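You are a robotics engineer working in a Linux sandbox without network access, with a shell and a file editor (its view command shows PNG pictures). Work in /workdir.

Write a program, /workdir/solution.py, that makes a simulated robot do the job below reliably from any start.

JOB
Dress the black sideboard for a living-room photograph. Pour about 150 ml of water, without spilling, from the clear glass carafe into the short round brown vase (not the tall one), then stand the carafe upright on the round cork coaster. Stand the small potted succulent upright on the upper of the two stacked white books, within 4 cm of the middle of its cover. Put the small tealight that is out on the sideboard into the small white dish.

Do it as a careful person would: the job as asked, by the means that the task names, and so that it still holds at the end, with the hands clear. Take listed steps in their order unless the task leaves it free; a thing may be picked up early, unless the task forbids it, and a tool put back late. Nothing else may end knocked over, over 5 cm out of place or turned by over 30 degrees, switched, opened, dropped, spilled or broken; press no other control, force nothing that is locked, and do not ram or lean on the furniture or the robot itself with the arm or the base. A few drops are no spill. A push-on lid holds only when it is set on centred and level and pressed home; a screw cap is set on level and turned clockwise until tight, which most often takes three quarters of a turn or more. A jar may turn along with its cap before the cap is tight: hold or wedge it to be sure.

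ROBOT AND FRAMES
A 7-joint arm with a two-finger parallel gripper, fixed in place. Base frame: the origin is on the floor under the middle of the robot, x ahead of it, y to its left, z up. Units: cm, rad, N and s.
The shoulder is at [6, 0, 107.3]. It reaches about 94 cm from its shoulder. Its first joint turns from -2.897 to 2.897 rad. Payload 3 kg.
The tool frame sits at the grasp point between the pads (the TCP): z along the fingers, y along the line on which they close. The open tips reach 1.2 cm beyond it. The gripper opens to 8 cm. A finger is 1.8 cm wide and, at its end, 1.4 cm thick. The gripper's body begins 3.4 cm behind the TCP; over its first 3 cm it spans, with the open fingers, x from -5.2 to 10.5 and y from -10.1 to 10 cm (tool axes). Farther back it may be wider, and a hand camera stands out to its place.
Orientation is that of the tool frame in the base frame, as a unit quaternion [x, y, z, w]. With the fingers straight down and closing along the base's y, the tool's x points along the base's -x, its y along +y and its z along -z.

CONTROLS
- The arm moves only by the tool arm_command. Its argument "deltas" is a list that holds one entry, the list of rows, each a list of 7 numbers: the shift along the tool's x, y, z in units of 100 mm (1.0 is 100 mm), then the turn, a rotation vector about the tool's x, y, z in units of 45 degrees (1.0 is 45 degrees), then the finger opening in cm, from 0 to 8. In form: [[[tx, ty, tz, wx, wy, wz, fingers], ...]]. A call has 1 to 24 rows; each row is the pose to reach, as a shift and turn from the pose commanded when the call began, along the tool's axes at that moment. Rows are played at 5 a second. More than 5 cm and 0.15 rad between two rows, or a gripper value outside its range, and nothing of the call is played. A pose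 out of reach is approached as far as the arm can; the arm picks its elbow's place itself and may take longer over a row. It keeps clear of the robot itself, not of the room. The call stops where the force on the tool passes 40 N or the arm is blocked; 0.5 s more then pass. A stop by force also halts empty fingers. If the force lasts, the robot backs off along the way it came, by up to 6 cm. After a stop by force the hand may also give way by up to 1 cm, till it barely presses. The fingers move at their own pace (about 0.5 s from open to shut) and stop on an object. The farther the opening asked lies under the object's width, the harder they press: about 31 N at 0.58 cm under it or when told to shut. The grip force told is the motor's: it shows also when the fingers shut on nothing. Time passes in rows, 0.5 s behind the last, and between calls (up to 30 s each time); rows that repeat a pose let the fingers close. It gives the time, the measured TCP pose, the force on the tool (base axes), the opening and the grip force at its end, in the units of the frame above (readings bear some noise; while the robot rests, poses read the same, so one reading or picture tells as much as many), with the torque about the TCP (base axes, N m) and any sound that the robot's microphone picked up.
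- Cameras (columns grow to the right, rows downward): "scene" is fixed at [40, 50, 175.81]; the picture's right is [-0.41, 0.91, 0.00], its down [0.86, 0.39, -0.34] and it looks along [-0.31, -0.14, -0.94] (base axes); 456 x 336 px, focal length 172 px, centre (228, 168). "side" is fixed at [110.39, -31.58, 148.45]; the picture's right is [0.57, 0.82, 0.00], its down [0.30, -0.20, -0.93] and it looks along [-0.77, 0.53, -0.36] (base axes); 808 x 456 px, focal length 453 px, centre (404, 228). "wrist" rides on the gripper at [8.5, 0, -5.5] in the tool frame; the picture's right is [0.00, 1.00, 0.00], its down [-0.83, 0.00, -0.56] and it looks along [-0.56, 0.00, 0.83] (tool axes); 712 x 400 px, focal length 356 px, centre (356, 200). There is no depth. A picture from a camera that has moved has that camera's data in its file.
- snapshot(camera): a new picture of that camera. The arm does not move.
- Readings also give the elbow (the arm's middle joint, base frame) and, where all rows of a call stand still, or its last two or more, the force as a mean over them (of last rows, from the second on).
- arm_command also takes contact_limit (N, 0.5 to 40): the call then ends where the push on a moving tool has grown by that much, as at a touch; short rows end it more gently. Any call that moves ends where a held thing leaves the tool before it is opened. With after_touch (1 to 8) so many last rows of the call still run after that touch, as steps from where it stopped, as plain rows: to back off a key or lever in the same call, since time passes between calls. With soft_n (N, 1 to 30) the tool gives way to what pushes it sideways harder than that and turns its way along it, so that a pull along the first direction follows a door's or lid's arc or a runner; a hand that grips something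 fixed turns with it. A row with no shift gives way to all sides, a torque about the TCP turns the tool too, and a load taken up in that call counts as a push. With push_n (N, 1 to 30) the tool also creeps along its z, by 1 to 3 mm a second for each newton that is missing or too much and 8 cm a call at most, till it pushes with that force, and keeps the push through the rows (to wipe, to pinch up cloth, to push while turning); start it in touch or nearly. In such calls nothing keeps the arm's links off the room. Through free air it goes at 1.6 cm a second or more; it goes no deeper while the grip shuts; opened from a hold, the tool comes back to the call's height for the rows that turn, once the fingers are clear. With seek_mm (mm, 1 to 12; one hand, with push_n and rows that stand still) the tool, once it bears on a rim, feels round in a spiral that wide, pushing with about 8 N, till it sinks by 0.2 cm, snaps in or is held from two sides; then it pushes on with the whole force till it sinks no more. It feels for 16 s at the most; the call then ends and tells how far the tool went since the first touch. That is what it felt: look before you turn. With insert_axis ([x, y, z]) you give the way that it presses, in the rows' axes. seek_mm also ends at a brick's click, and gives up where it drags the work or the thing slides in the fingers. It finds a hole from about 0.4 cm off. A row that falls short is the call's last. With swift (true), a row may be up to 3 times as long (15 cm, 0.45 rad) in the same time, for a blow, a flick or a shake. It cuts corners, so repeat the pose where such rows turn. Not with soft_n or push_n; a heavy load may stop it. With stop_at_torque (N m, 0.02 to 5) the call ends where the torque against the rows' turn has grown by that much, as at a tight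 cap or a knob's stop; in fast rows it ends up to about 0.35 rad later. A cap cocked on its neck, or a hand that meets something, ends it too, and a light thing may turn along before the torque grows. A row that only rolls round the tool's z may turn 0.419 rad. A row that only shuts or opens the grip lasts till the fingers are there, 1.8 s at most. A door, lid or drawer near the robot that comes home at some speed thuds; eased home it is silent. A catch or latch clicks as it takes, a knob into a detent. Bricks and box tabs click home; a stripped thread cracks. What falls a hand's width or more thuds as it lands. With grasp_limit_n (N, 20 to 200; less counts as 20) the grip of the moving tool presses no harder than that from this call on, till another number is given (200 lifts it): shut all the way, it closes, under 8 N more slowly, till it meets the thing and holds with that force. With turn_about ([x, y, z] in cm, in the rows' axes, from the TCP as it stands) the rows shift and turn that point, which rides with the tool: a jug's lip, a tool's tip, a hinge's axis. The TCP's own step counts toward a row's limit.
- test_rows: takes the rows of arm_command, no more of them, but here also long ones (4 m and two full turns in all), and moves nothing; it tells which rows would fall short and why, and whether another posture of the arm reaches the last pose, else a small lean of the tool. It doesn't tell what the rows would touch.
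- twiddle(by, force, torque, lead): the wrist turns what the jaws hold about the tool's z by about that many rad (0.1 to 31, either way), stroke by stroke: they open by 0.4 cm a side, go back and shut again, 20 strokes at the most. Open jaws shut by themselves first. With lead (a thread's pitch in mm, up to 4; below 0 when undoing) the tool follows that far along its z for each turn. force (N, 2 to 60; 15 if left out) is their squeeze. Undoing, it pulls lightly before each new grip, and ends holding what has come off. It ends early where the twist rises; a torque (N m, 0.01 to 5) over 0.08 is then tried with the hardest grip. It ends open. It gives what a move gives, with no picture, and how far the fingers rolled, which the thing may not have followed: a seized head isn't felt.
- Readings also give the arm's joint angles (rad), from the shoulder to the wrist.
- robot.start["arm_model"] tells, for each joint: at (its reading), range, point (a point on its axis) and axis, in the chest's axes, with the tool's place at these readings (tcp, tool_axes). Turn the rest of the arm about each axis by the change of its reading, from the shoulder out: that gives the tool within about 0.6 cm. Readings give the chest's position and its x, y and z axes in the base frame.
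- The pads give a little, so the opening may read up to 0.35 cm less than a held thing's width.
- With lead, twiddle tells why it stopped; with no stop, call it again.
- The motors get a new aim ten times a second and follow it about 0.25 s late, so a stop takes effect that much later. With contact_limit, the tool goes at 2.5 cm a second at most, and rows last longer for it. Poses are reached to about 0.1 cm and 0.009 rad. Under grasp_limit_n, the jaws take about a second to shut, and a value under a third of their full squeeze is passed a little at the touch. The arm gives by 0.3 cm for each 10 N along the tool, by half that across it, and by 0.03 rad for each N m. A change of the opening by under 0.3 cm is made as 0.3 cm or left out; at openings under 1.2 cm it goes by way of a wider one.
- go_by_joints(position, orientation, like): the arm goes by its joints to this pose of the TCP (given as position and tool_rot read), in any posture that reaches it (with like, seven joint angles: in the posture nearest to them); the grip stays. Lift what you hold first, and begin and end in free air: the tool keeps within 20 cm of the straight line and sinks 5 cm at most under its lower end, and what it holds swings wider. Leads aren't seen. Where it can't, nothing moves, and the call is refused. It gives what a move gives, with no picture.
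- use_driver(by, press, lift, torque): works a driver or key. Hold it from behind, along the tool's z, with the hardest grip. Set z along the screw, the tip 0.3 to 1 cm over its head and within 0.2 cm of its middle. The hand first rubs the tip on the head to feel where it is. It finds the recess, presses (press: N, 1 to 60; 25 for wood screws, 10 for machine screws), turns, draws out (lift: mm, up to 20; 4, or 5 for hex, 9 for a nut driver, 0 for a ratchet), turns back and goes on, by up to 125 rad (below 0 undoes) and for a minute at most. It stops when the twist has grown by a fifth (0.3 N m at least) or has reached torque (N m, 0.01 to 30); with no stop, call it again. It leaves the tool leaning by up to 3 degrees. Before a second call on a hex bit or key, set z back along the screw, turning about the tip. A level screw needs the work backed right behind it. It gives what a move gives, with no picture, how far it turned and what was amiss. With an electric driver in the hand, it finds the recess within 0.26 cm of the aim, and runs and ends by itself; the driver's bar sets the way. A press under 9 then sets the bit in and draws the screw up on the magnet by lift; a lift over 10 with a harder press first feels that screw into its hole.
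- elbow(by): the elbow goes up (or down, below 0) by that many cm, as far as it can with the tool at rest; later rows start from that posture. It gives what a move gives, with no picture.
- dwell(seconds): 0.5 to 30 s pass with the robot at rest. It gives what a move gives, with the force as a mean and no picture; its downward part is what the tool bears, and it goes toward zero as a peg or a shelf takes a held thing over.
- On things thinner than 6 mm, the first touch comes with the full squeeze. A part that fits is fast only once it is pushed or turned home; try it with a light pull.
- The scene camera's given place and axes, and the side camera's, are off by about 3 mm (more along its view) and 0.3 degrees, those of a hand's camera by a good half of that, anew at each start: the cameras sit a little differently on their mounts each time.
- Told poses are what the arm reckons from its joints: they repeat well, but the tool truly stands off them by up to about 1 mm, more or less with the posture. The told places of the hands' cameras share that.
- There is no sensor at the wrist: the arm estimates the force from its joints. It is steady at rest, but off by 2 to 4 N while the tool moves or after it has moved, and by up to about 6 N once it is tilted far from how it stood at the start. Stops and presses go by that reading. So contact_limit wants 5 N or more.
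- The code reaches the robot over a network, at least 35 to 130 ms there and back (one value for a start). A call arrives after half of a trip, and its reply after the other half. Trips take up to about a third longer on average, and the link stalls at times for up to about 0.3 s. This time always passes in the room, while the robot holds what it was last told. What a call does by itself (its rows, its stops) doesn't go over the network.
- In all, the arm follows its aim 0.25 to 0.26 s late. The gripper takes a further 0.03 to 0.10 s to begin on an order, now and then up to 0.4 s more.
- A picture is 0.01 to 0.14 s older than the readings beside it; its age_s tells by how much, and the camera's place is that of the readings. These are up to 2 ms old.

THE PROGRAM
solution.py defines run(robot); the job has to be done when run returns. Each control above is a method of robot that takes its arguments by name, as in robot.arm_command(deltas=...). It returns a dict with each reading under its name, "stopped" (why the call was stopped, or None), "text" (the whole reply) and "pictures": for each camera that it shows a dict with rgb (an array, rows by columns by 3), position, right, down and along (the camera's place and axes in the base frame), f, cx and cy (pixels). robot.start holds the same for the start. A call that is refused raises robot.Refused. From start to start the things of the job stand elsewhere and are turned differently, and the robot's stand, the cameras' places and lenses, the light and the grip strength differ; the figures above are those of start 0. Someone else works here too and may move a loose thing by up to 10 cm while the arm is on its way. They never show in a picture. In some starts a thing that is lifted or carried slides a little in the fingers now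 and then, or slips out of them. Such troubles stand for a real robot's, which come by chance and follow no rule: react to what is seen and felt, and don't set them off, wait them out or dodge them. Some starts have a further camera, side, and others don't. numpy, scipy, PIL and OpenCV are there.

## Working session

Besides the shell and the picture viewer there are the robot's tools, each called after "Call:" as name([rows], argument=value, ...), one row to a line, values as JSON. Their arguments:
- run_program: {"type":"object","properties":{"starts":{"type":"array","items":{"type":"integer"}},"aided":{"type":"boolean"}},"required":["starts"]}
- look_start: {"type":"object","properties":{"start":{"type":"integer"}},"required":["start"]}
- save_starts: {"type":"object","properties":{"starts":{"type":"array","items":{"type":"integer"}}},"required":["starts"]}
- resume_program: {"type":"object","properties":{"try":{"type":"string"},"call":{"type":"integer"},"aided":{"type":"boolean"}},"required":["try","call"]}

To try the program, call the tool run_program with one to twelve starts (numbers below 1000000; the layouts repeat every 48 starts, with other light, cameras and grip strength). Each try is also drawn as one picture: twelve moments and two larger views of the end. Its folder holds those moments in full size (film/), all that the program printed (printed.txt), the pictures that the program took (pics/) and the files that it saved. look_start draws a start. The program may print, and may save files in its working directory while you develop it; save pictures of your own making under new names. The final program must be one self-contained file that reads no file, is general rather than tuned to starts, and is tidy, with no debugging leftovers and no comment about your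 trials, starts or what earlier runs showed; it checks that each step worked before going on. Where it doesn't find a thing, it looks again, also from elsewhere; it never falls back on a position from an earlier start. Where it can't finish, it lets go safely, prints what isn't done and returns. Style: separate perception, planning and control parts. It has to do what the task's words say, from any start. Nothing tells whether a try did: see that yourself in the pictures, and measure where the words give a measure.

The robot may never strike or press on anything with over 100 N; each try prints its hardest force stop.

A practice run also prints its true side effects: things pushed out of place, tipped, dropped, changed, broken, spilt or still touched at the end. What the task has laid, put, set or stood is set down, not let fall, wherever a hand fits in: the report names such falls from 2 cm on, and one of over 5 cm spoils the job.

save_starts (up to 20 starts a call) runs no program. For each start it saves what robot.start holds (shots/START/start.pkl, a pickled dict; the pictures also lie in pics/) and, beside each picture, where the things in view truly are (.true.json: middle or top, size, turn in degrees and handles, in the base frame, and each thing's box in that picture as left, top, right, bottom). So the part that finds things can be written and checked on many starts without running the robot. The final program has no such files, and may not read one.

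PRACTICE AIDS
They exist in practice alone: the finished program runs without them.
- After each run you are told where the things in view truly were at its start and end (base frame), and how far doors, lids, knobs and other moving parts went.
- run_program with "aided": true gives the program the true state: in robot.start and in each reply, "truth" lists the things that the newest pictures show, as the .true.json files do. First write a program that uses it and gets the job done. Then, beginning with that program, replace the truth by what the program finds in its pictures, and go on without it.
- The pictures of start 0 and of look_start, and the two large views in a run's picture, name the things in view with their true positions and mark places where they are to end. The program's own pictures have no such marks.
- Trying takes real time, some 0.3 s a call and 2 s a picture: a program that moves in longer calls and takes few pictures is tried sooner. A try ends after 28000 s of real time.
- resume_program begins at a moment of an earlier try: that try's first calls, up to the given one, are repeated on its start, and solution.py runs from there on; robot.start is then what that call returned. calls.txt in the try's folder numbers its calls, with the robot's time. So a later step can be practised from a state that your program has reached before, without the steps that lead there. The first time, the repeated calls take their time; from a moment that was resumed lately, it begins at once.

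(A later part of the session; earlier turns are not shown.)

Call:
run_program(starts=[108,110,112,113,116,118,119,121], aided=true)

```text
start 108: the program ran to its end; ended at 299 s after 265 calls; force stops 0; side effects: none; picture: runs/018_start108/film.png
truly, at the start (base frame, cm): carafe middle [45.0, 10.2, 110.8], turned 0.0 degrees; round vase middle [52.0, 59.0, 106.7], turned -19.0 degrees; coaster middle [63.0, 10.2, 98.5], turned 0.0 degrees; succulent middle [51.4, -6.1, 103.4], turned 176.0 degrees; travel guide middle [49.9, 35.2, 102.7], turned -86.0 degrees; tealight middle [36.9, -27.4, 99.0], turned 176.0 degrees; trinket dish middle [69.3, -7.8, 99.4], turned -36.0 degrees; travel guide cover middle [50.2, 35.2, 104.0], turned to -0.0 degrees (shut 0.0, open 178.0); gardening book cover middle [50.2, 35.2, 101.0], turned to -0.0 degrees (shut 0.0, open 178.0); gardening book middle [49.8, 35.2, 99.7], turned -90.0 degrees
truly, at the end (base frame, cm): carafe middle [63.1, 10.3, 111.4], turned 55.0 degrees; round vase middle [52.0, 59.0, 106.7], turned -19.0 degrees; coaster middle [63.0, 10.2, 98.5], turned 0.0 degrees; succulent middle [49.9, 35.2, 109.4], turned 162.0 degrees; travel guide middle [49.9, 35.2, 102.7], turned -86.0 degrees; tealight middle [69.4, -7.8, 99.8], turned 175.0 degrees; trinket dish middle [69.3, -7.8, 99.4], turned -36.0 degrees
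truly, parts that move: travel guide cover turns from 0 (shut) to 178 (open) degrees: -0 at the start, -0 to -0 on the way, -0 at the end; gardening book cover turns from 0 (shut) to 178 (open) degrees: -0 at the start, -0 to -0 on the way, -0 at the end; top drawer slides from 0 (shut) to 300 (open) mm: 0 at the start, 0 to 0 on the way, 0 at the end; radio volume knob turns from 0 (shut) to 270 (open) degrees: 0 at the start, 0 to 0 on the way, 0 at the end; radio tuning knob turns from 0 (shut) to 270 (open) degrees: 0 at the start, 0 to 0 on the way, 0 at the end
                                                                                                                                                                                                                                                                                                                                                                                                                                                                                                                                                                                                                                                                                                                                                                                                                                                                                                                                                                                                                                                                                                                                                                                                                                                                                                                                                                                                                                                                                                                                                                                                                                                                                                                                                                                                                                                                                                  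                                                                                                                                                                                                                                                                                                                                                                                                                                                                                                            48s took w7.02; 151s poured 151; 210s took w7.7; 253s TRUE tealight [36.9, -27.4, 99.0]->[45.8, -31.8, 99.0]; 253s ! take: the tealight is not where it was; 269s took w3.69 END 297s

start 110: the program crashed; ended at 293 s after 239 calls; force stops 0; side effects: none; picture: runs/018_start110/film.png
truly, at the start (base frame, cm): carafe middle [49.0, 11.4, 110.8], turned 160.0 degrees; round vase middle [50.9, 66.9, 106.7], turned 22.0 degrees; coaster middle [68.0, 17.6, 98.5], turned 0.0 degrees; succulent middle [57.6, -8.9, 103.4], turned 80.0 degrees; travel guide middle [54.9, 42.6, 102.7], turned -86.0 degrees; tealight middle [45.2, -23.5, 99.0], turned 14.0 degrees; trinket dish middle [73.4, 1.8, 99.4], turned 69.0 degrees
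truly, at the end (base frame, cm): carafe middle [68.3, 17.8, 111.4], turned 140.0 degrees; round vase middle [50.9, 66.9, 106.7], turned 22.0 degrees; coaster middle [68.0, 17.6, 98.5], turned 0.0 degrees; succulent middle [54.9, 42.6, 109.4], turned 131.0 degrees; travel guide middle [54.9, 42.6, 102.7], turned -86.0 degrees; tealight middle [73.3, 2.0, 99.8], turned 61.0 degrees; trinket dish middle [73.4, 1.9, 99.4], turned 68.0 degrees; radio middle [64.2, -30.4, 107.8], turned -90.0 degrees; radio volume knob middle [59.1, -35.6, 103.8], turned to 0.0 degrees (shut 0.0, open 270.0); radio tuning knob middle [59.1, -40.3, 103.8], turned to 0.0 degrees (shut 0.0, open 270.0)
truly, parts that move: travel guide cover turns from 0 (shut) to 178 (open) degrees: -0 at the start, -0 to -0 on the way, -0 at the end; gardening book cover turns from 0 (shut) to 178 (open) degrees: -0 at the start, -0 to -0 on the way, -0 at the end; radio volume knob turns from 0 (shut) to 270 (open) degrees: 0 at the start, 0 to 0 on the way, 0 at the end; radio tuning knob turns from 0 (shut) to 270 (open) degrees: 0 at the start, 0 to 0 on the way, 0 at the end; top drawer slides from 0 (shut) to 300 (open) mm: 0 at the start, 0 to 0 on the way, 0 at the end
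                                                                                                                                                                                                                                                                                                                                                                                                                                                                                                      21s go off; 67s took w7.09; 173s poured 150; 224s took w7.72; 269s took w3.71; 292s saw tealight #96 q0.69 e[-1.45  9.41]; 292s ! look_at: the tealight moved; 292s ! take: there is no free way to the tealight; 292s ! take: there is no free way to the tealight; 292s ! take: there is no free way to the tealight; 292s ! take: there is no free way to the tealight; 292s ! take: there is no free way to the tealight; 292s ! take: there is no free way to the tealight; 292s ! take: there is no free way to the tealight; 292s ! take: there is no free way to the tealight; 292s ! take: there is no free way to the tealight; 292s ! take: there is no free way to the tealight; 292s ! take: there is no free way to the tealight; 292s ! take: there is no free way to the tealight; 292s ! take: there is no free way to the tealight; 292s ! take: there is no free way to the tealight; 292s ! take: there is no free way to the tealight; 292s ! take: there is no free way to the tealight; 292s ! take: there is no free way to the tealight; 292s ! take: there is no free way to the tealight; 292s ! take: there is no free way to the tealight END 292s
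Traceback (most recent call last):
  File "solution.py", line 1838, in run
    try: _run(robot)
         ~~~~^^^^^^^
  File "solution.py", line 1738, in run
    dresser.dress()
    ~~~~~~~~~~~~~^^
  File "solution.py", line 1726, in dress
    self.run_errand(errand)
    ~~~~~~~~~~~~~~~^^^^^^^^
  File "solution.py", line 1706, in run_errand
    self.attempt(self.advance, errand)
    ~~~~~~~~~~~~^^^^^^^^^^^^^^^^^^^^^^
  File "solution.py", line 1691, in attempt
    step(*arguments)
    ~~~~^^^^^^^^^^^^
  File "solution.py", line 1836, in lim
    cnt[0] += 1; assert cnt[0] < 30, 'LOOP'; adv(self, e)
                        ^^^^^^^^^^^
AssertionError: LOOP

start 112: the program ran to its end; ended at 320 s after 270 calls; force stops 0; side effects: none; picture: runs/018_start112/film.png
truly, at the start (base frame, cm): carafe middle [45.0, 13.5, 110.8], turned 0.0 degrees; round vase middle [45.5, 63.3, 106.7], turned 87.0 degrees; coaster middle [63.0, 13.5, 98.5], turned 0.0 degrees; succulent middle [39.4, -3.4, 103.4], turned -153.0 degrees; travel guide middle [49.9, 38.5, 102.7], turned -86.0 degrees; tealight middle [38.1, -30.3, 99.0], turned 7.0 degrees; trinket dish middle [64.8, -6.9, 99.4], turned 84.0 degrees
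truly, at the end (base frame, cm): carafe middle [62.9, 13.5, 111.4], turned -52.0 degrees; round vase middle [45.5, 63.3, 106.7], turned 87.0 degrees; coaster middle [63.0, 13.5, 98.5], turned 0.0 degrees; succulent middle [50.0, 38.4, 109.4], turned -46.0 degrees; travel guide middle [49.9, 38.5, 102.7], turned -86.0 degrees; tealight middle [64.7, -6.7, 99.8], turned -2.0 degrees; trinket dish middle [64.8, -6.9, 99.4], turned 84.0 degrees
truly, parts that move: travel guide cover turns from 0 (shut) to 178 (open) degrees: -0 at the start, -0 to -0 on the way, -0 at the end; gardening book cover turns from 0 (shut) to 178 (open) degrees: -0 at the start, -0 to -0 on the way, -0 at the end; radio volume knob turns from 0 (shut) to 270 (open) degrees: 0 at the start, 0 to 0 on the way, 0 at the end; radio tuning knob turns from 0 (shut) to 270 (open) degrees: 0 at the start, 0 to 0 on the way, 0 at the end; top drawer slides from 0 (shut) to 300 (open) mm: 0 at the start, 0 to 0 on the way, 0 at the end
                                                                                                                                                                                                                                                                                                                                                                                                                                                                                                                                                                                                                                                                                                                                                                                                                                                                                                                                                                                                                                                                                                                                                                                                                                                                                                                                                                                                                                  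                                                                                                                                                                                                                                                                                                                                                                                                                                                                                                                                                                                                                                                                                                                                                                                                                                                                                                                                                                                                                                                                        42s go refused; 59s took w7.1; 167s poured 153; 230s took w7.72; 285s took w3.71 END 318s

start 113: the program ran to its end; ended at 313 s after 289 calls; force stops 0; side effects: none; picture: runs/018_start113/film.png
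truly, at the start (base frame, cm): carafe middle [44.8, 36.6, 110.8], turned -96.0 degrees; round vase middle [23.5, 83.7, 106.7], turned -124.0 degrees; coaster middle [55.7, 55.3, 98.5], turned 76.0 degrees; succulent middle [60.5, 23.1, 103.4], turned -128.0 degrees; travel guide middle [29.5, 55.1, 102.7], turned -41.0 degrees; tealight middle [69.2, 4.0, 99.0], turned 128.0 degrees; trinket dish middle [75.9, 31.1, 99.4], turned -67.0 degrees
truly, at the end (base frame, cm): carafe middle [55.9, 55.2, 111.4], turned -90.0 degrees; round vase middle [23.5, 83.7, 106.7], turned -125.0 degrees; coaster middle [55.7, 55.3, 98.5], turned 76.0 degrees; succulent middle [29.4, 55.2, 109.4], turned -129.0 degrees; travel guide middle [29.5, 55.1, 102.7], turned -41.0 degrees; tealight middle [76.1, 30.9, 99.8], turned 136.0 degrees; trinket dish middle [75.9, 31.1, 99.4], turned -67.0 degrees
truly, parts that move: travel guide cover turns from 0 (shut) to 178 (open) degrees: -0 at the start, -0 to -0 on the way, -0 at the end; gardening book cover turns from 0 (shut) to 178 (open) degrees: -0 at the start, -0 to -0 on the way, -0 at the end; radio volume knob turns from 0 (shut) to 270 (open) degrees: 0 at the start, 0 to 0 on the way, 0 at the end; radio tuning knob turns from 0 (shut) to 270 (open) degrees: 0 at the start, 0 to 0 on the way, 0 at the end
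                                                                                                                                                                                                                                                                                                                                                                                                                                                                                                                                                                                                                                                                                                                                                                                                                                                                                                                                                                                                                                                                                                                                                                                                                                                                                                                                                                                                                                                                                                                                                                                                                                                                                                                                                                                                                                                                                                                                                                                                                                                                                                                                                                                                                                                                                                                     19s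 go refused; 26s go refused; 26s go refused; 26s go refused; 26s go refused; 43s go off; 68s took w7.1; 178s poured 157; 230s took w7.74; 265s TRUE tealight [69.2, 4.0, 99.0]->[70.2, -2.8, 99.0]; 265s ! take: the tealight is not where it was; 284s took w3.71 END 312s

start 116: the program ran to its end; ended at 308 s after 249 calls; force stops 0; side effects: none; picture: runs/018_start116/film.png
truly, at the start (base frame, cm): carafe middle [39.3, 27.8, 110.8], turned 119.0 degrees; round vase middle [10.5, 66.3, 106.7], turned -35.0 degrees; coaster middle [59.3, 42.1, 98.5], turned 136.0 degrees; succulent middle [55.9, 11.6, 103.4], turned -63.0 degrees; travel guide middle [27.3, 50.3, 102.7], turned -41.0 degrees; tealight middle [56.8, 24.4, 99.0], turned 34.0 degrees; trinket dish middle [69.1, 27.6, 99.4], turned -22.0 degrees; travel guide cover middle [27.5, 50.6, 104.0], turned to -0.0 degrees (shut 0.0, open 178.0); gardening book cover middle [27.5, 50.6, 101.0], turned to -0.0 degrees (shut 0.0, open 178.0); gardening book middle [27.3, 50.3, 99.7], turned -45.0 degrees
truly, at the end (base frame, cm): carafe middle [59.4, 42.2, 111.4], turned 51.0 degrees; round vase middle [10.5, 66.3, 106.7], turned -35.0 degrees; coaster middle [59.3, 42.1, 98.5], turned 136.0 degrees; succulent middle [27.5, 50.9, 109.4], turned 51.0 degrees; travel guide middle [27.3, 50.3, 102.7], turned -41.0 degrees; tealight middle [69.2, 27.7, 99.8], turned 167.0 degrees; trinket dish middle [69.1, 27.7, 99.4], turned -22.0 degrees
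truly, parts that move: travel guide cover turns from 0 (shut) to 178 (open) degrees: -0 at the start, -0 to -0 on the way, -0 at the end; gardening book cover turns from 0 (shut) to 178 (open) degrees: -0 at the start, -0 to -0 on the way, -0 at the end; radio volume knob turns from 0 (shut) to 270 (open) degrees: 0 at the start, 0 to 0 on the way, 0 at the end; top drawer slides from 0 (shut) to 300 (open) mm: 0 at the start, 0 to 0 on the way, 0 at the end; radio tuning knob turns from 0 (shut) to 270 (open) degrees: 0 at the start, 0 to 0 on the way, 0 at the end
                                                                                                                                                                                                                                                                                                                                                                                                                                                                                                                                                                                                                                                                                                                                                                                                                                                                                                                                                                                                                                                                                                                                                                                                                                                                                                                                                                                                                                                                                                                                                                                                                                                                                                                                                                                                                                                                                                  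                                                                                                                                                                                                                                                                                                                                                                                                                                                                                                                                                                                42s took w7.08; 151s poured 151; 205s took w7.72; 238s go off; 240s go off; 256s took w3.72; 303s go off END 306s

start 118: the program ran to its end; ended at 321 s after 276 calls; force stops 0; side effects: none; picture: runs/018_start118/film.png
truly, at the start (base frame, cm): carafe middle [55.9, 7.6, 110.8], turned 112.0 degrees; round vase middle [53.1, 58.8, 106.7], turned -8.0 degrees; coaster middle [71.7, 10.6, 98.5], turned 65.0 degrees; succulent middle [43.4, -19.2, 103.4], turned -140.0 degrees; travel guide middle [62.8, 35.0, 102.7], turned -86.0 degrees; tealight middle [68.4, -19.8, 99.0], turned -53.0 degrees; trinket dish middle [71.1, -8.7, 99.4], turned 110.0 degrees
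truly, at the end (base frame, cm): carafe middle [71.6, 10.8, 111.4], turned 108.0 degrees; round vase middle [53.1, 58.8, 106.7], turned -9.0 degrees; coaster middle [71.7, 10.6, 98.5], turned 65.0 degrees; succulent middle [62.8, 35.5, 109.4], turned -124.0 degrees; travel guide middle [62.7, 35.0, 102.7], turned -86.0 degrees; tealight middle [63.3, -2.7, 99.8], turned -3.0 degrees; trinket dish middle [63.7, -2.6, 99.4], turned 117.0 degrees
truly, parts that move: travel guide cover turns from 0 (shut) to 178 (open) degrees: -0 at the start, -0 to -0 on the way, -0 at the end; gardening book cover turns from 0 (shut) to 178 (open) degrees: -0 at the start, -0 to -0 on the way, -0 at the end; radio volume knob turns from 0 (shut) to 270 (open) degrees: 0 at the start, 0 to 0 on the way, 0 at the end; radio tuning knob turns from 0 (shut) to 270 (open) degrees: 0 at the start, 0 to 0 on the way, 0 at the end; top drawer slides from 0 (shut) to 300 (open) mm: 0 at the start, 0 to 0 on the way, 0 at the end
                                                                                                                                                                                                                                                                                                                                                                                                                                                                                                                                                                                                                                                                                                                                                                                                                                                                                                                                                                                                                                                                                                                                                                                                                                                                                                                                                                                                                               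                                                                                                                                                                                                                                                                                                                                                                                                                                                                                                                                                                                                                                                                                                                                                                                                                                                                                                                  65s took w6.92; 163s poured 151; 212s took w7.73; 255s TRUE trinket dish [71.1, -8.7, 99.4]->[66.1, -4.6, 99.4]; 258s TRUE trinket dish [66.0, -4.5, 99.4]->[63.7, -2.6, 99.4]; 258s ! take: the dish moved; 284s took w3.74; 316s go off END 319s

start 119: the program ran to its end; ended at 340 s after 285 calls; force stops 0; side effects: none; picture: runs/018_start119/film.png
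truly, at the start (base frame, cm): carafe middle [31.6, 32.2, 110.8], turned 31.0 degrees; round vase middle [5.2, 80.8, 106.7], turned -31.0 degrees; coaster middle [48.4, 53.5, 98.5], turned 135.0 degrees; succulent middle [52.8, 13.6, 103.4], turned -17.0 degrees; travel guide middle [21.5, 63.9, 102.7], turned -41.0 degrees; tealight middle [44.1, 36.4, 99.0], turned -174.0 degrees; trinket dish middle [58.4, 43.3, 99.4], turned 15.0 degrees
truly, at the end (base frame, cm): carafe middle [48.6, 53.2, 111.4], turned 94.0 degrees; round vase middle [5.2, 80.8, 106.7], turned -31.0 degrees; coaster middle [48.3, 53.5, 98.5], turned 135.0 degrees; succulent middle [21.4, 63.9, 109.4], turned 5.0 degrees; travel guide middle [21.5, 63.9, 102.7], turned -41.0 degrees; tealight middle [58.4, 43.0, 99.8], turned -179.0 degrees; trinket dish middle [58.4, 43.3, 99.4], turned 15.0 degrees
truly, parts that move: travel guide cover turns from 0 (shut) to 178 (open) degrees: -0 at the start, -0 to -0 on the way, -0 at the end; gardening book cover turns from 0 (shut) to 178 (open) degrees: -0 at the start, -0 to -0 on the way, -0 at the end; top drawer slides from 0 (shut) to 300 (open) mm: 0 at the start, 0 to 0 on the way, 0 at the end; radio volume knob turns from 0 (shut) to 270 (open) degrees: 0 at the start, 0 to 0 on the way, 0 at the end; radio tuning knob turns from 0 (shut) to 270 (open) degrees: 0 at the start, 0 to 0 on the way, 0 at the end
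                                                                                                                                                                                                                                                                                                                                                                                                                                                                                                                                                                                                                                                                                                                                                                                                                                                                                                                                                                                                                                                                                                                                                                                                                                                                                                                                                                                                                                                                                                                                                                                                                                                                                                                                                                                                                                                                                                                                                                                                                                                                                                                                                                                                                                                                                                    20s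 go refused; 20s go refused; 20s go refused; 20s go refused; 31s go refused; 50s go off; 88s took w6.95; 189s poured 151; 224s go off; 243s TRUE succulent [52.8, 13.6, 103.4]->[60.5, 8.6, 103.4]; 243s ! take: the succulent is not where it was; 263s took w7.7; 314s took w3.72 END 338s

start 121: the program ran to its end; ended at 337 s after 285 calls; force stops 0; side effects: none; picture: runs/018_start121/film.png
truly, at the start (base frame, cm): carafe middle [43.1, -0.1, 110.8], turned 171.0 degrees; round vase middle [46.6, 54.5, 106.7], turned -176.0 degrees; coaster middle [63.0, 4.7, 98.5], turned 0.0 degrees; succulent middle [41.6, -25.6, 103.4], turned 150.0 degrees; travel guide middle [49.9, 29.7, 102.7], turned -86.0 degrees; tealight middle [40.5, -45.9, 99.0], turned 10.0 degrees; trinket dish middle [63.4, -8.9, 99.4], turned -113.0 degrees
truly, at the end (base frame, cm): carafe middle [63.0, 4.8, 111.4], turned 116.0 degrees; round vase middle [46.6, 54.5, 106.7], turned -176.0 degrees; coaster middle [63.0, 4.7, 98.5], turned 0.0 degrees; succulent middle [50.1, 29.7, 109.4], turned -171.0 degrees; travel guide middle [49.9, 29.7, 102.7], turned -86.0 degrees; tealight middle [63.4, -8.9, 99.8], turned -129.0 degrees; trinket dish middle [63.4, -8.9, 99.4], turned -113.0 degrees
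truly, parts that move: travel guide cover turns from 0 (shut) to 178 (open) degrees: -0 at the start, -0 to -0 on the way, -0 at the end; gardening book cover turns from 0 (shut) to 178 (open) degrees: -0 at the start, -0 to -0 on the way, -0 at the end; radio volume knob turns from 0 (shut) to 270 (open) degrees: 0 at the start, 0 to 0 on the way, 0 at the end; radio tuning knob turns from 0 (shut) to 270 (open) degrees: 0 at the start, 0 to 0 on the way, 0 at the end; top drawer slides from 0 (shut) to 300 (open) mm: 0 at the start, 0 to 0 on the way, 0 at the end
                                                                                                                                                                                                                                                                                                                                                                                                                                                                                                                                                                                                                                                                                                                                                                                                                                                                                                                                                                                                                                                                                                                                                                                                                                                                                                                                                                                                                                                                                                                                                                                                                                                                                                                                                                                                                                                                                                  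                                                                                                                                                                                                                                                                                                                                                                                                                                                                                                                       23s go off; 35s go off; 52s took w6.99; 155s poured 155; 216s took w7.71; 270s took w3.72; 282s ! carry: the tealight slipped out of the fingers; 309s took w3.72 END 336s
```

```bash
cd /workdir && ls && wc -l src/*.py && cat src/d_ctrl.py
```

```text
build.sh
dev
e1.py
ed.py
g2.py
g3.py
g4.py
gfit.py
inhand.py
level.py
lv.py
lv2.py
mont.py
o1.txt
o2.txt
pics
r1.pkl
r2.pkl
rl.py
runs
shots
solution.py
src
src_bak1
src_bak2
start0
summ.py
t1.py
t10.py
t11.py
t12.py
t13.py
t14.py
t15.py
t16.py
t17.py
t18.py
t19.py
t2.py
t20.py
t21.py
t22.py
t23.py
t24.py
t25.py
t26.py
t27.py
t28.py
t29.py
t3.py
t30.py
t31.py
t4.py
t5.py
t6.py
t7.py
t8.py
t9.py
tp.py
tplan.py
tv.pkl
tw.py
tw2.py
util.py
v
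w12.pkl
w36.pkl
  201 src/a_head.py
  484 src/b_perc.py
  504 src/c_plan.py
  552 src/d_ctrl.py
 1741 total


# ======================================================================================
# Control
# ======================================================================================

WATER = 150.0                                # ml to pour
STEADY, SLOW, GENTLE, CREEP = 13, 7, 2.2, 1  # speeds of the tool
TOUCH = 6.0                                  # the force that counts as a touch
SURVEY_BEARINGS = np.radians([-40, 3, 47, 90])
MOST_STEPS = 24                              # for one errand, with all repeats


@dataclass(frozen=True)
class Errand:
    """A thing that has to be set on its support."""
    name: str
    leeway: float     # how far off the middle it may be aimed
    tolerance: float  # how far off the middle it may end
    squeeze: float    # the hardest grip that it gets

    @property
    def support(self):
        return GOES_ON[self.name]


ERRANDS = (Errand("carafe", 0.4, 1.8, 200), Errand("succulent", 1.5, 3.0, 20), Errand("tealight", 0.8, 3.0, 20))


class Setback(Exception):
    """A step did not go as planned; it may be tried again."""


class Dropped(Setback):
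    """The held thing has left the fingers."""


class Arm:
    """The arm and its gripper, driven by poses in the base frame."""

    def __init__(self, robot):
        self.robot, self.kinematics = robot, Kinematics(robot.start)
        self.opening = OPEN  # as commanded
        self.grip = None     # on the thing that is held
        self.read(robot.start)

    @property
    def key(self):
        return self.grip.key_at(*self.pose)

    def read(self, reply):
        self.pose = np.array(reply["position"], float), Rotation.from_quat(reply["tool_rot"]).as_matrix()
        self.joints = np.array(reply["joint angles"], float)
        self.width, self.time = reply["width"], reply["time_s"]

    def call(self, control, **arguments):
        reply = control(**arguments)
        self.read(reply)
        if self.grip and self.width < 0.5 * HELD_WIDTHS[self.grip.name][0]:
            raise Dropped(f"the {self.grip.name} slipped out of the fingers")
        return reply

    def go(self, posture):
        """Go by the joints; whether the posture was reached."""
        position, frame = self.kinematics.chain(posture)[:2]
        try:
            reply = self.call(self.robot.go_by_joints, position=position[0].tolist(), like=posture.tolist(),
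                              orientation=Rotation.from_matrix(frame[0]).as_quat().tolist())
        except self.robot.Refused:
            return False
        if reply["stopped"]:
            raise Setback("the arm was stopped on its way")
        return np.abs(self.joints - posture).max() < 0.25

    def is_at(self, posture):
        """Whether the tool is where the posture has it; the arm may have put its elbow a little differently."""
        return np.linalg.norm(self.kinematics.chain(posture)[0] - self.pose[0]) < 1.5 \
            and np.abs(self.joints - posture).max() < 0.55

    def play(self, positions, frames, **options):
        """One call through the poses; whether it got to the last one."""
        position, frame = self.pose
        rows = np.column_stack([(positions - position) @ frame / 10, rotvec_of(frame.T @ frames) / (np.pi / 4),
                                np.full(len(positions), self.opening)])
        if self.call(self.robot.arm_command, deltas=[rows.tolist()], **options)["stopped"]:
            self.wait(0.5)
            return False
        return np.linalg.norm(self.pose[0] - positions[-1]) < 1.5 \
            and np.linalg.norm(rotvec_of(self.pose[1].T @ frames[-1])) < 0.08

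    def legs(self, grip, keys, speed):
        positions, frames = grip.poses(np.atleast_2d(keys))
        return legs(np.vstack([self.pose[0], positions]), np.vstack([self.pose[1][None], frames]), speed)

    def follow(self, grip, keys, speed, at_stops=None):
        for leg in self.legs(grip, keys, speed):
            if not self.play(*leg):
                raise Setback("the arm was stopped on its way")
            if at_stops:
                at_stops()

    def feel(self, grip, key, speed):
        """Go slowly towards a key and stop at a touch; the distance that is left."""
        for leg in self.legs(grip, key, speed):
            if not self.play(*leg, contact_limit=TOUCH):
                break
        return np.linalg.norm(grip.poses(key)[0] - self.pose[0])

    def fingers(self, opening, **options):
        self.opening = opening
        self.call(self.robot.arm_command, deltas=[[[0.0] * 6 + [float(opening)]] * 4], **options)

    def wait(self, seconds):
        return self.call(self.robot.dwell, seconds=seconds)

    def weigh(self):
        """A moment and the mean force on the tool then."""
        force = self.wait(0.5)["mean force"]
        return self.time - 0.25, force

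    def let_go(self):
        """Open the fingers a little, if they are shut."""
        grip, self.grip = self.grip, None
        if not self.opening:
            self.fingers(min(max(self.width, HELD_WIDTHS[grip.name][0] if grip else 4.4) + 1.0, OPEN))

    def shift(self, by, speed):
        self.follow(Grip("hand", *self.pose), np.r_[by, 0, 0], speed)

    def draw_back(self):
        self.let_go()
        self.shift(-3 * self.pose[1][:, 2], GENTLE)
        self.shift(-5 * self.pose[1][:, 2], SLOW)


class Scene:
    """Where things stand, kept up to date from the cameras."""

    def __init__(self, arm):
        self.arm, self.board = arm, None
        self.things = {}    # by name, each where it was last seen or left
        self.known = set()  # names of those that were found there at the last look for them
        self.camera_shift = wrist_camera_shift(arm.robot.start["pictures"]["wrist"])

    @property
    def standing(self):
        return [thing for thing in self.things.values() if not self.arm.grip or thing.name != self.arm.grip.name]

    def view(self, camera):
        """A new picture, without the parts of it that the robot and its load hide."""
        arm = self.arm
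        picture = arm.robot.snapshot(camera=camera)["pictures"][camera]
        if camera == "wrist":
            view = View(picture, self.camera_shift, arm.width)
        else:
            view = View(picture)
            centres, radii = arm.kinematics.balls(arm.joints)
            view.cover_balls(centres[0], radii)
            view.cover_balls(*carried(np.vstack([HAND_BALLS, finger_balls(arm.width)]), *arm.pose))
        if arm.grip:
            position, frame = arm.pose
            loops = [position + arm.grip.in_tool(loop) @ frame.T for loop in SHAPES[arm.grip.name].loops]
            for pair in zip(loops, loops[1:]):
                view.cover(np.vstack(pair))
        if self.board:
            view.balance(self.board)
        return view

    def views(self):
        return [self.view("wrist"), self.view("scene")]

    def record(self, name, found, views):
        self.known.discard(name)
        if not found:
            return None
        self.known.add(name)
        self.things[name] = align_with_leaves(found, views) if name == "succulent" else found
        return self.things[name]

    def search(self, name, views):
        """Look for a thing all over the sideboard."""
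        return self.record(name, find_anywhere(name, views, self.board, self.standing), views)

    def shown_whole(self, name, views):
        """Whether a thing has been found, and one of the wrist camera's views shows nearly all of it."""
        finder = Finder(name, [view for view in views if view.on_wrist], self.standing)
        return name in self.known and finder.visibility(self.things[name]) > 0.88

    def locate(self, guess, view, radius=12):
        """Look for a thing around a place."""
        return self.record(guess.name, find_near(guess, [view], self.board, self.standing, radius), [view])

    def watch(self, views, but=None):
        """Check that everything in view is still in its place."""
        moved = []
        for thing in self.standing:
            new = thing.name != but and find_moved(thing, views, self.board, self.standing)
            if new:
                moved.append(self.record(thing.name, new, views).name)
        if moved:
            raise Setback(f"the {' and the '.join(moved)} moved")

    def confirm(self, planned, views):
        """A thing's exact place, provided that everything still is where a plan expects it."""
        thing = self.locate(planned, views[0])
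        if not thing or np.linalg.norm(thing.foot - planned.foot) > 1.5:
            raise Setback(f"the {planned.name} is not where it was")
        self.watch(views, but=planned.name)
        return thing

    def drift(self, name, view):
        """How far off its recorded place a close picture shows a thing; zero if it is not seen well."""
        thing = self.things[name]
        fit = Finder(name, [view], self.standing).refine(thing, 1.2, 0.06)
        if fit.quality > 0.5:
            self.things[name] = fit
        return self.things[name].foot - thing.foot

    def in_place(self, errand):
        if not self.known >= {errand.name, errand.support}:
            return False
        return np.linalg.norm((self.things[errand.name].foot - self.things[errand.support].foot)[:2]) < errand.tolerance


class Dresser:
    """Does the job step by step and checks each step."""

    def __init__(self, robot):
        self.random = np.random.default_rng(0)
        self.arm = Arm(robot)
        self.scene = Scene(self.arm)
        self.poured = 0.0
        self.emptied = False  # whether the carafe has been tilted all the way

    def planner(self, headroom=0.0):
        return Planner(self.arm.kinematics, Room(self.scene.board, self.scene.standing, headroom), self.random)

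    @property
    def here(self):
        return Route(self.arm.grip, self.arm.joints, self.arm.joints, self.arm.key)

    # ----- looking round

    def travel(self, planner, goal):
        """Take the empty hand to a posture, with a look at each stop; whether there was a way."""
        for _ in range(5):
            for posture in planner.travel(self.arm.joints, goal):
                on_course = self.arm.go(posture)
                self.scene.watch(self.scene.views())
                if not on_course:
                    break
            if self.arm.is_at(goal):
                return True
        return False

    def survey(self):
        """Sweep round high above the sideboard and find it and all that is on it."""
        scene, views = self.scene, []
        for offset in np.radians([0, -22, -66]):
            views.append(scene.view("scene"))
            for direction in sorted(SURVEY_BEARINGS, reverse=bool(self.arm.joints[0] > SURVEY_BEARINGS.mean())):
                self.arm.go(overlook(self.arm.kinematics, direction + offset))
                views.append(scene.view("wrist"))
            scene.board = find_board(views)
            if scene.board:
                break
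        else:
            raise Setback("the sideboard was not found")
        for view in views:
            view.balance(scene.board)
        for name in SHAPES:
            scene.search(name, views)
        for name in SHAPES:
            if not scene.shown_whole(name, views) and not self.attempt(self.seek, name):
                self.attempt(self.seek, name)

    def look_at(self, point, name):
        """Bring the wrist camera to bear on a point, keeping above all that has not been found yet."""
        missing = SHAPES.keys() - self.scene.things
        planner = self.planner(headroom=max((SHAPES[other].height for other in missing), default=0.0))
        return any(self.travel(planner, posture) for posture in planner.viewpoints(point, self.arm.joints, name)[:3])

    def seek(self, name):
        """Go and look for a thing: where it was last, from two sides; on its support; then all along the sideboard."""
        scene = self.scene
        guesses = [scene.things[name]] * 2 if name in scene.things else []
        if guesses and GOES_ON.get(name) in scene.things:
            guesses.append(Thing(name, scene.things[GOES_ON[name]].seat))
        for guess in guesses:
            if self.look_at(guess.foot + guess.shape.height / 2 * UP, name) \
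                    and scene.locate(guess, scene.view("wrist"), 18):
                return True
        return any(self.look_at(scene.board.place(np.array([along, 0, 0])), name)
                   and scene.search(name, [scene.view("wrist")])
                   for along in np.linspace(1, -1, 5) * (BOARD_HALF[0] - 15))

    # ----- taking, carrying and setting down

    def take(self, errand):
        arm, planner, planned = self.arm, self.planner(), self.scene.things[errand.name]
        route = planner.handle(planned, arm.joints, lambda routes: self.onward(planner, routes, errand))
        if not route or not self.travel(planner, route.first):
            raise Setback(f"there is no free way to the {errand.name}")
        grip, grasp = route.grip, route.stages["take"][-1]
        arm.fingers(grip.opening)

        def aim():
            thing = self.scene.confirm(planned, self.scene.views())
            twist = wrap(thing.yaw - grasp[3], np.pi / 4) if errand.name == "succulent" else 0
            return np.r_[thing.foot, grasp[3] + twist, 0]

        arm.follow(grip, grip.backed_off(aim(), 6), STEADY)
        key = aim()
        if arm.feel(grip, grip.backed_off(key, 3), GENTLE) > 0.5:
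            raise Setback(f"the fingers met something short of the {errand.name}")
        self.close_on(grip, self.aim_at_neck(key) if errand.name == "carafe" else aim(), errand.squeeze)

    def neck_offset(self, pose):
        """How far the carafe's neck is from between the fingers at a pose, judged by its rim; or None."""
        slide = rim_slide(self.scene.view("wrist"), *pose, CARAFE_GRIP, self.random)
        return slide and pose[1] @ CARAFE_GRIP.slid(*slide).in_tool(CARAFE_GRIP.point)

    def aim_at_neck(self, key):
        offset = self.neck_offset(CARAFE_GRIP.poses(key))
        if offset is None or np.linalg.norm(offset) > 1.5:
            self.scene.known.discard("carafe")
            raise Setback("the carafe is not where it was")
        return shifted(key, offset)

    def close_on(self, grip, key, squeeze):
        arm = self.arm
        self.scene.known.discard(grip.name)
        left = arm.feel(grip, key, 0.8 * GENTLE)
        if left > 0.5 and grip.name == "succulent":
            # A finger has come down on the rosette's base; a light squeeze higher up centres the plant.
            arm.follow(grip, grip.backed_off(key, left + 0.2), GENTLE)
            self.scene.confirm(self.scene.things[grip.name], self.scene.views())
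            self.scene.known.discard(grip.name)
            arm.fingers(0, grasp_limit_n=squeeze)
            arm.fingers(grip.opening)
            left = arm.feel(grip, key, CREEP)
        if left > 0.5:
            raise Setback(f"the fingers met something short of the {grip.name}")
        arm.fingers(0, grasp_limit_n=squeeze)
        narrowest, widest = HELD_WIDTHS[grip.name]
        if not narrowest < arm.width < widest:
            raise Setback(f"the grip on the {grip.name} is not sound")
        arm.grip = grip

    def look_past_load(self):
        """A new wrist view; a carafe that has slid in the fingers is allowed for from now on."""
        arm, view = self.arm, self.scene.view("wrist")
        slide = arm.grip.name == "carafe" and rim_slide(view, *arm.pose, CARAFE_GRIP, self.random)
        if slide:
            arm.grip = CARAFE_GRIP.slid(*slide)
        return view

    def fit_to_pour(self):
        return self.arm.width < HELD_WIDTHS["carafe"][1] \
            and np.linalg.norm(self.arm.grip.point - CARAFE_GRIP.point) < 1.3

    def carry(self, way, look):
        """Rise, swing across and sink along a way, with a look at each stop."""
        def check():
            self.scene.watch([look(), self.scene.view("scene")])

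        for keys, speed in ((way[:3], SLOW), (way[3:-3], STEADY), (way[-3:], SLOW)):
            if np.abs(keys[:, :3] - self.arm.key[:3]).max() > 0.5 or speed == STEADY:
                self.arm.follow(self.arm.grip, keys, speed, check)

    def put(self, way, end, support):
        arm = self.arm
        self.carry(way, self.look_past_load)
        if support:
            end = shifted(end, self.scene.drift(support, self.scene.view("wrist")))
        if arm.feel(arm.grip, arm.grip.raised(end, 1.5), GENTLE) < 0.5:
            arm.feel(arm.grip, shifted(end, (0.1 if support == "dish" else -1.5) * UP), CREEP)
        if support == "dish":
            arm.shift(0.35 * UP, CREEP)  # room for the fingers to open inside the dish's sloping wall
        if arm.key[2] < end[2] - 1.3:
            self.scene.known.discard(support)
            raise Setback(f"nothing bears the {arm.grip.name}")
        self.release()

    def let_go(self):
        """Open the fingers and note where they leave their load."""
        name, key = self.arm.grip.name, self.arm.key
        self.scene.things[name] = Thing(name, seated(name, key[None, :3], self.scene.standing)[0], key[3])
        self.arm.let_go()

    def release(self):
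        """Leave the load. The carafe's neck nearly fills the open fingers, so they are centred on its waist first."""
        arm, name = self.arm, self.arm.grip.name
        self.let_go()
        for _ in range(4 if name == "carafe" else 0):
            offset, fingers = self.neck_offset(arm.pose), arm.pose[1][:, 2]
            if offset is None or np.linalg.norm(np.cross(offset * [1, 1, 0.5], fingers)) < 0.25:
                break
            arm.shift(offset - (offset @ fingers) * fingers, GENTLE)
        arm.draw_back()

    # ----- pouring

    def pour(self, way, yaw, side):
        arm, vase = self.arm, self.scene.things["vase"]
        upright, looking, _ = pour_stations(vase, yaw, side)

        def check_grip():
            if not self.fit_to_pour():
                raise Setback("the carafe slid in the fingers")

        def look():
            view = self.look_past_load()
            check_grip()
            return view

        def check_mouth():
            check_grip()
            if not mouth_in_view(vase, self.scene.view("wrist")):
                raise Setback("the vase's mouth is not under the carafe's lip")

        self.carry(way, look)
        arm.follow(arm.grip, spread((upright, looking), (8,)), STEADY)
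        vase = self.scene.confirm(vase, [look(), self.scene.view("scene")])
        ready = pour_stations(vase, yaw, side)[-1]
        arm.follow(arm.grip, spread((looking, ready), (6,)), SLOW)
        try:
            look()
            self.measure_out(lambda tilt: pour_key(vase, yaw, side, tilt), check_mouth)
        finally:
            arm.follow(arm.grip, np.vstack([ready, spread((ready, looking, upright), (6, 8))]), STEADY)

    def measure_out(self, key_for, check):
        """Tilt step by step, weighing between the steps, till enough has run out; then tilt back."""
        arm, tilt, before = self.arm, READY_TILT, self.poured
        arm.follow(arm.grip, key_for(tilt), SLOW)
        gauge, wanted = PourGauge(arm.time, np.degrees(abs(arm.key[4])), self.random), WATER - before
        try:
            while not self.emptied:
                gauge.weighed(*arm.weigh())
                self.poured = before + gauge.poured(0.9)
                if gauge.samples == 1:
                    check()
                elif gauge.poured(1.4) > wanted:
                    break
                elif gauge.settled() and gauge.poured(6) < wanted:
                    tilt += np.radians(np.clip((wanted + 12 - gauge.poured(1000)) / gauge.PER_DEGREE, 0.6, 1.6))
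                    arm.follow(arm.grip, key_for(tilt), STEADY)
                    gauge.tilted(arm.time, np.degrees(abs(arm.key[4])))
                    self.emptied = tilt > LAST_TILT
        finally:
            arm.follow(arm.grip, [key_for(angle) for angle in np.linspace(tilt, READY_TILT, 5)[1:]], 1.6 * STEADY)
            arm.wait(1.0)

    # ----- the job

    def wants_water(self, errand):
        return errand.name == "carafe" and self.poured < 0.88 * WATER and not self.emptied

    def done(self, errand):
        return self.scene.in_place(errand) and not self.wants_water(errand)

    def needs(self, errand):
        return [errand.support] + ["vase"] * int(self.wants_water(errand))

    def onward(self, planner, routes, errand):
        """The routes continued through all that is left to do with the thing in hand."""
        if self.wants_water(errand):
            routes = planner.pour(routes, self.scene.things["vase"])
        return planner.put(routes, self.scene.things[errand.support].seat, errand.support, errand.leeway)

    def go_on_with_load(self, errand):
        """Pour or set down; where that cannot be done, the thing is set aside, to be taken anew."""
        ready = self.scene.known.issuperset(self.needs(errand)) and (not self.wants_water(errand) or self.fit_to_pour())
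        routes = self.onward(self.planner(), [self.here], errand) if ready else []
        if not routes:
            self.set_aside()
        elif self.wants_water(errand):
            self.pour(*routes[0].stages["pour"])
        else:
            self.put(*routes[0].stages["put"])

    def set_aside(self):
        routes = self.planner().put_anywhere(self.here)
        if not routes:
            raise Setback(f"there is no free way for the {self.arm.grip.name}")
        self.put(*routes[0].stages["put"])

    def advance(self, errand):
        """Do the step that comes next."""
        missing = [name for name in self.needs(errand) + [errand.name] if name not in self.scene.known]
        if self.arm.grip:
            self.go_on_with_load(errand)
        elif not missing:
            self.take(errand)
        elif not self.seek(missing[0]):
            raise Setback(f"the {missing[0]} was not found")

    def attempt(self, step, *arguments):
        """Do a step; after a setback, get the hand free again. Tells whether the step went well."""
        try:
            step(*arguments)
            return True
        except (Setback, self.arm.robot.Refused) as setback:
            print(f"Setback: {setback}.")
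            with suppress(Setback, self.arm.robot.Refused):
                if isinstance(setback, Dropped):
                    self.let_go()
                if not self.arm.grip and self.scene.board and self.planner().free_gap(self.arm.joints) < 3:
                    self.arm.draw_back()
            return False

    def run_errand(self, errand):
        for _ in range(MOST_STEPS):
            if self.done(errand):
                return
            self.attempt(self.advance, errand)
        if self.arm.grip and not self.attempt(self.set_aside):
            self.attempt(self.lower_and_release)

    def lower_and_release(self):
        arm = self.arm
        if arm.grip:
            arm.feel(arm.grip, np.r_[arm.key[:2], TOP - 1, arm.key[3], 0], GENTLE)
            self.release()

    def stand_back(self):
        """Take the hand clear, and check from there that everything is still in its place."""
        direction = np.clip(bearing(self.scene.board.middle), *SURVEY_BEARINGS[[0, -1]])
        self.travel(self.planner(), overlook(self.arm.kinematics, direction))
        self.scene.watch(self.scene.views())

    def dress(self):
        if any(self.attempt(self.survey) for _ in range(2)):
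            for _ in range(2):
                for errand in ERRANDS:
                    self.run_errand(errand)
                if self.attempt(self.stand_back) and not self.shortcomings():
                    break

    def shortcomings(self):
        little = [f"only {self.poured:.0f} ml of water are poured"] if self.poured < 0.88 * WATER else []
        return little + [f"the {errand.name} is not seen on the {errand.support}"
                         for errand in ERRANDS if not self.scene.in_place(errand)]


def run(robot):
    dresser = Dresser(robot)
    dresser.dress()
    shortcomings = dresser.shortcomings()
    print("Not done: " + "; ".join(shortcomings) + "." if shortcomings
          else f"Done, with about {dresser.poured:.0f} ml poured.")
```

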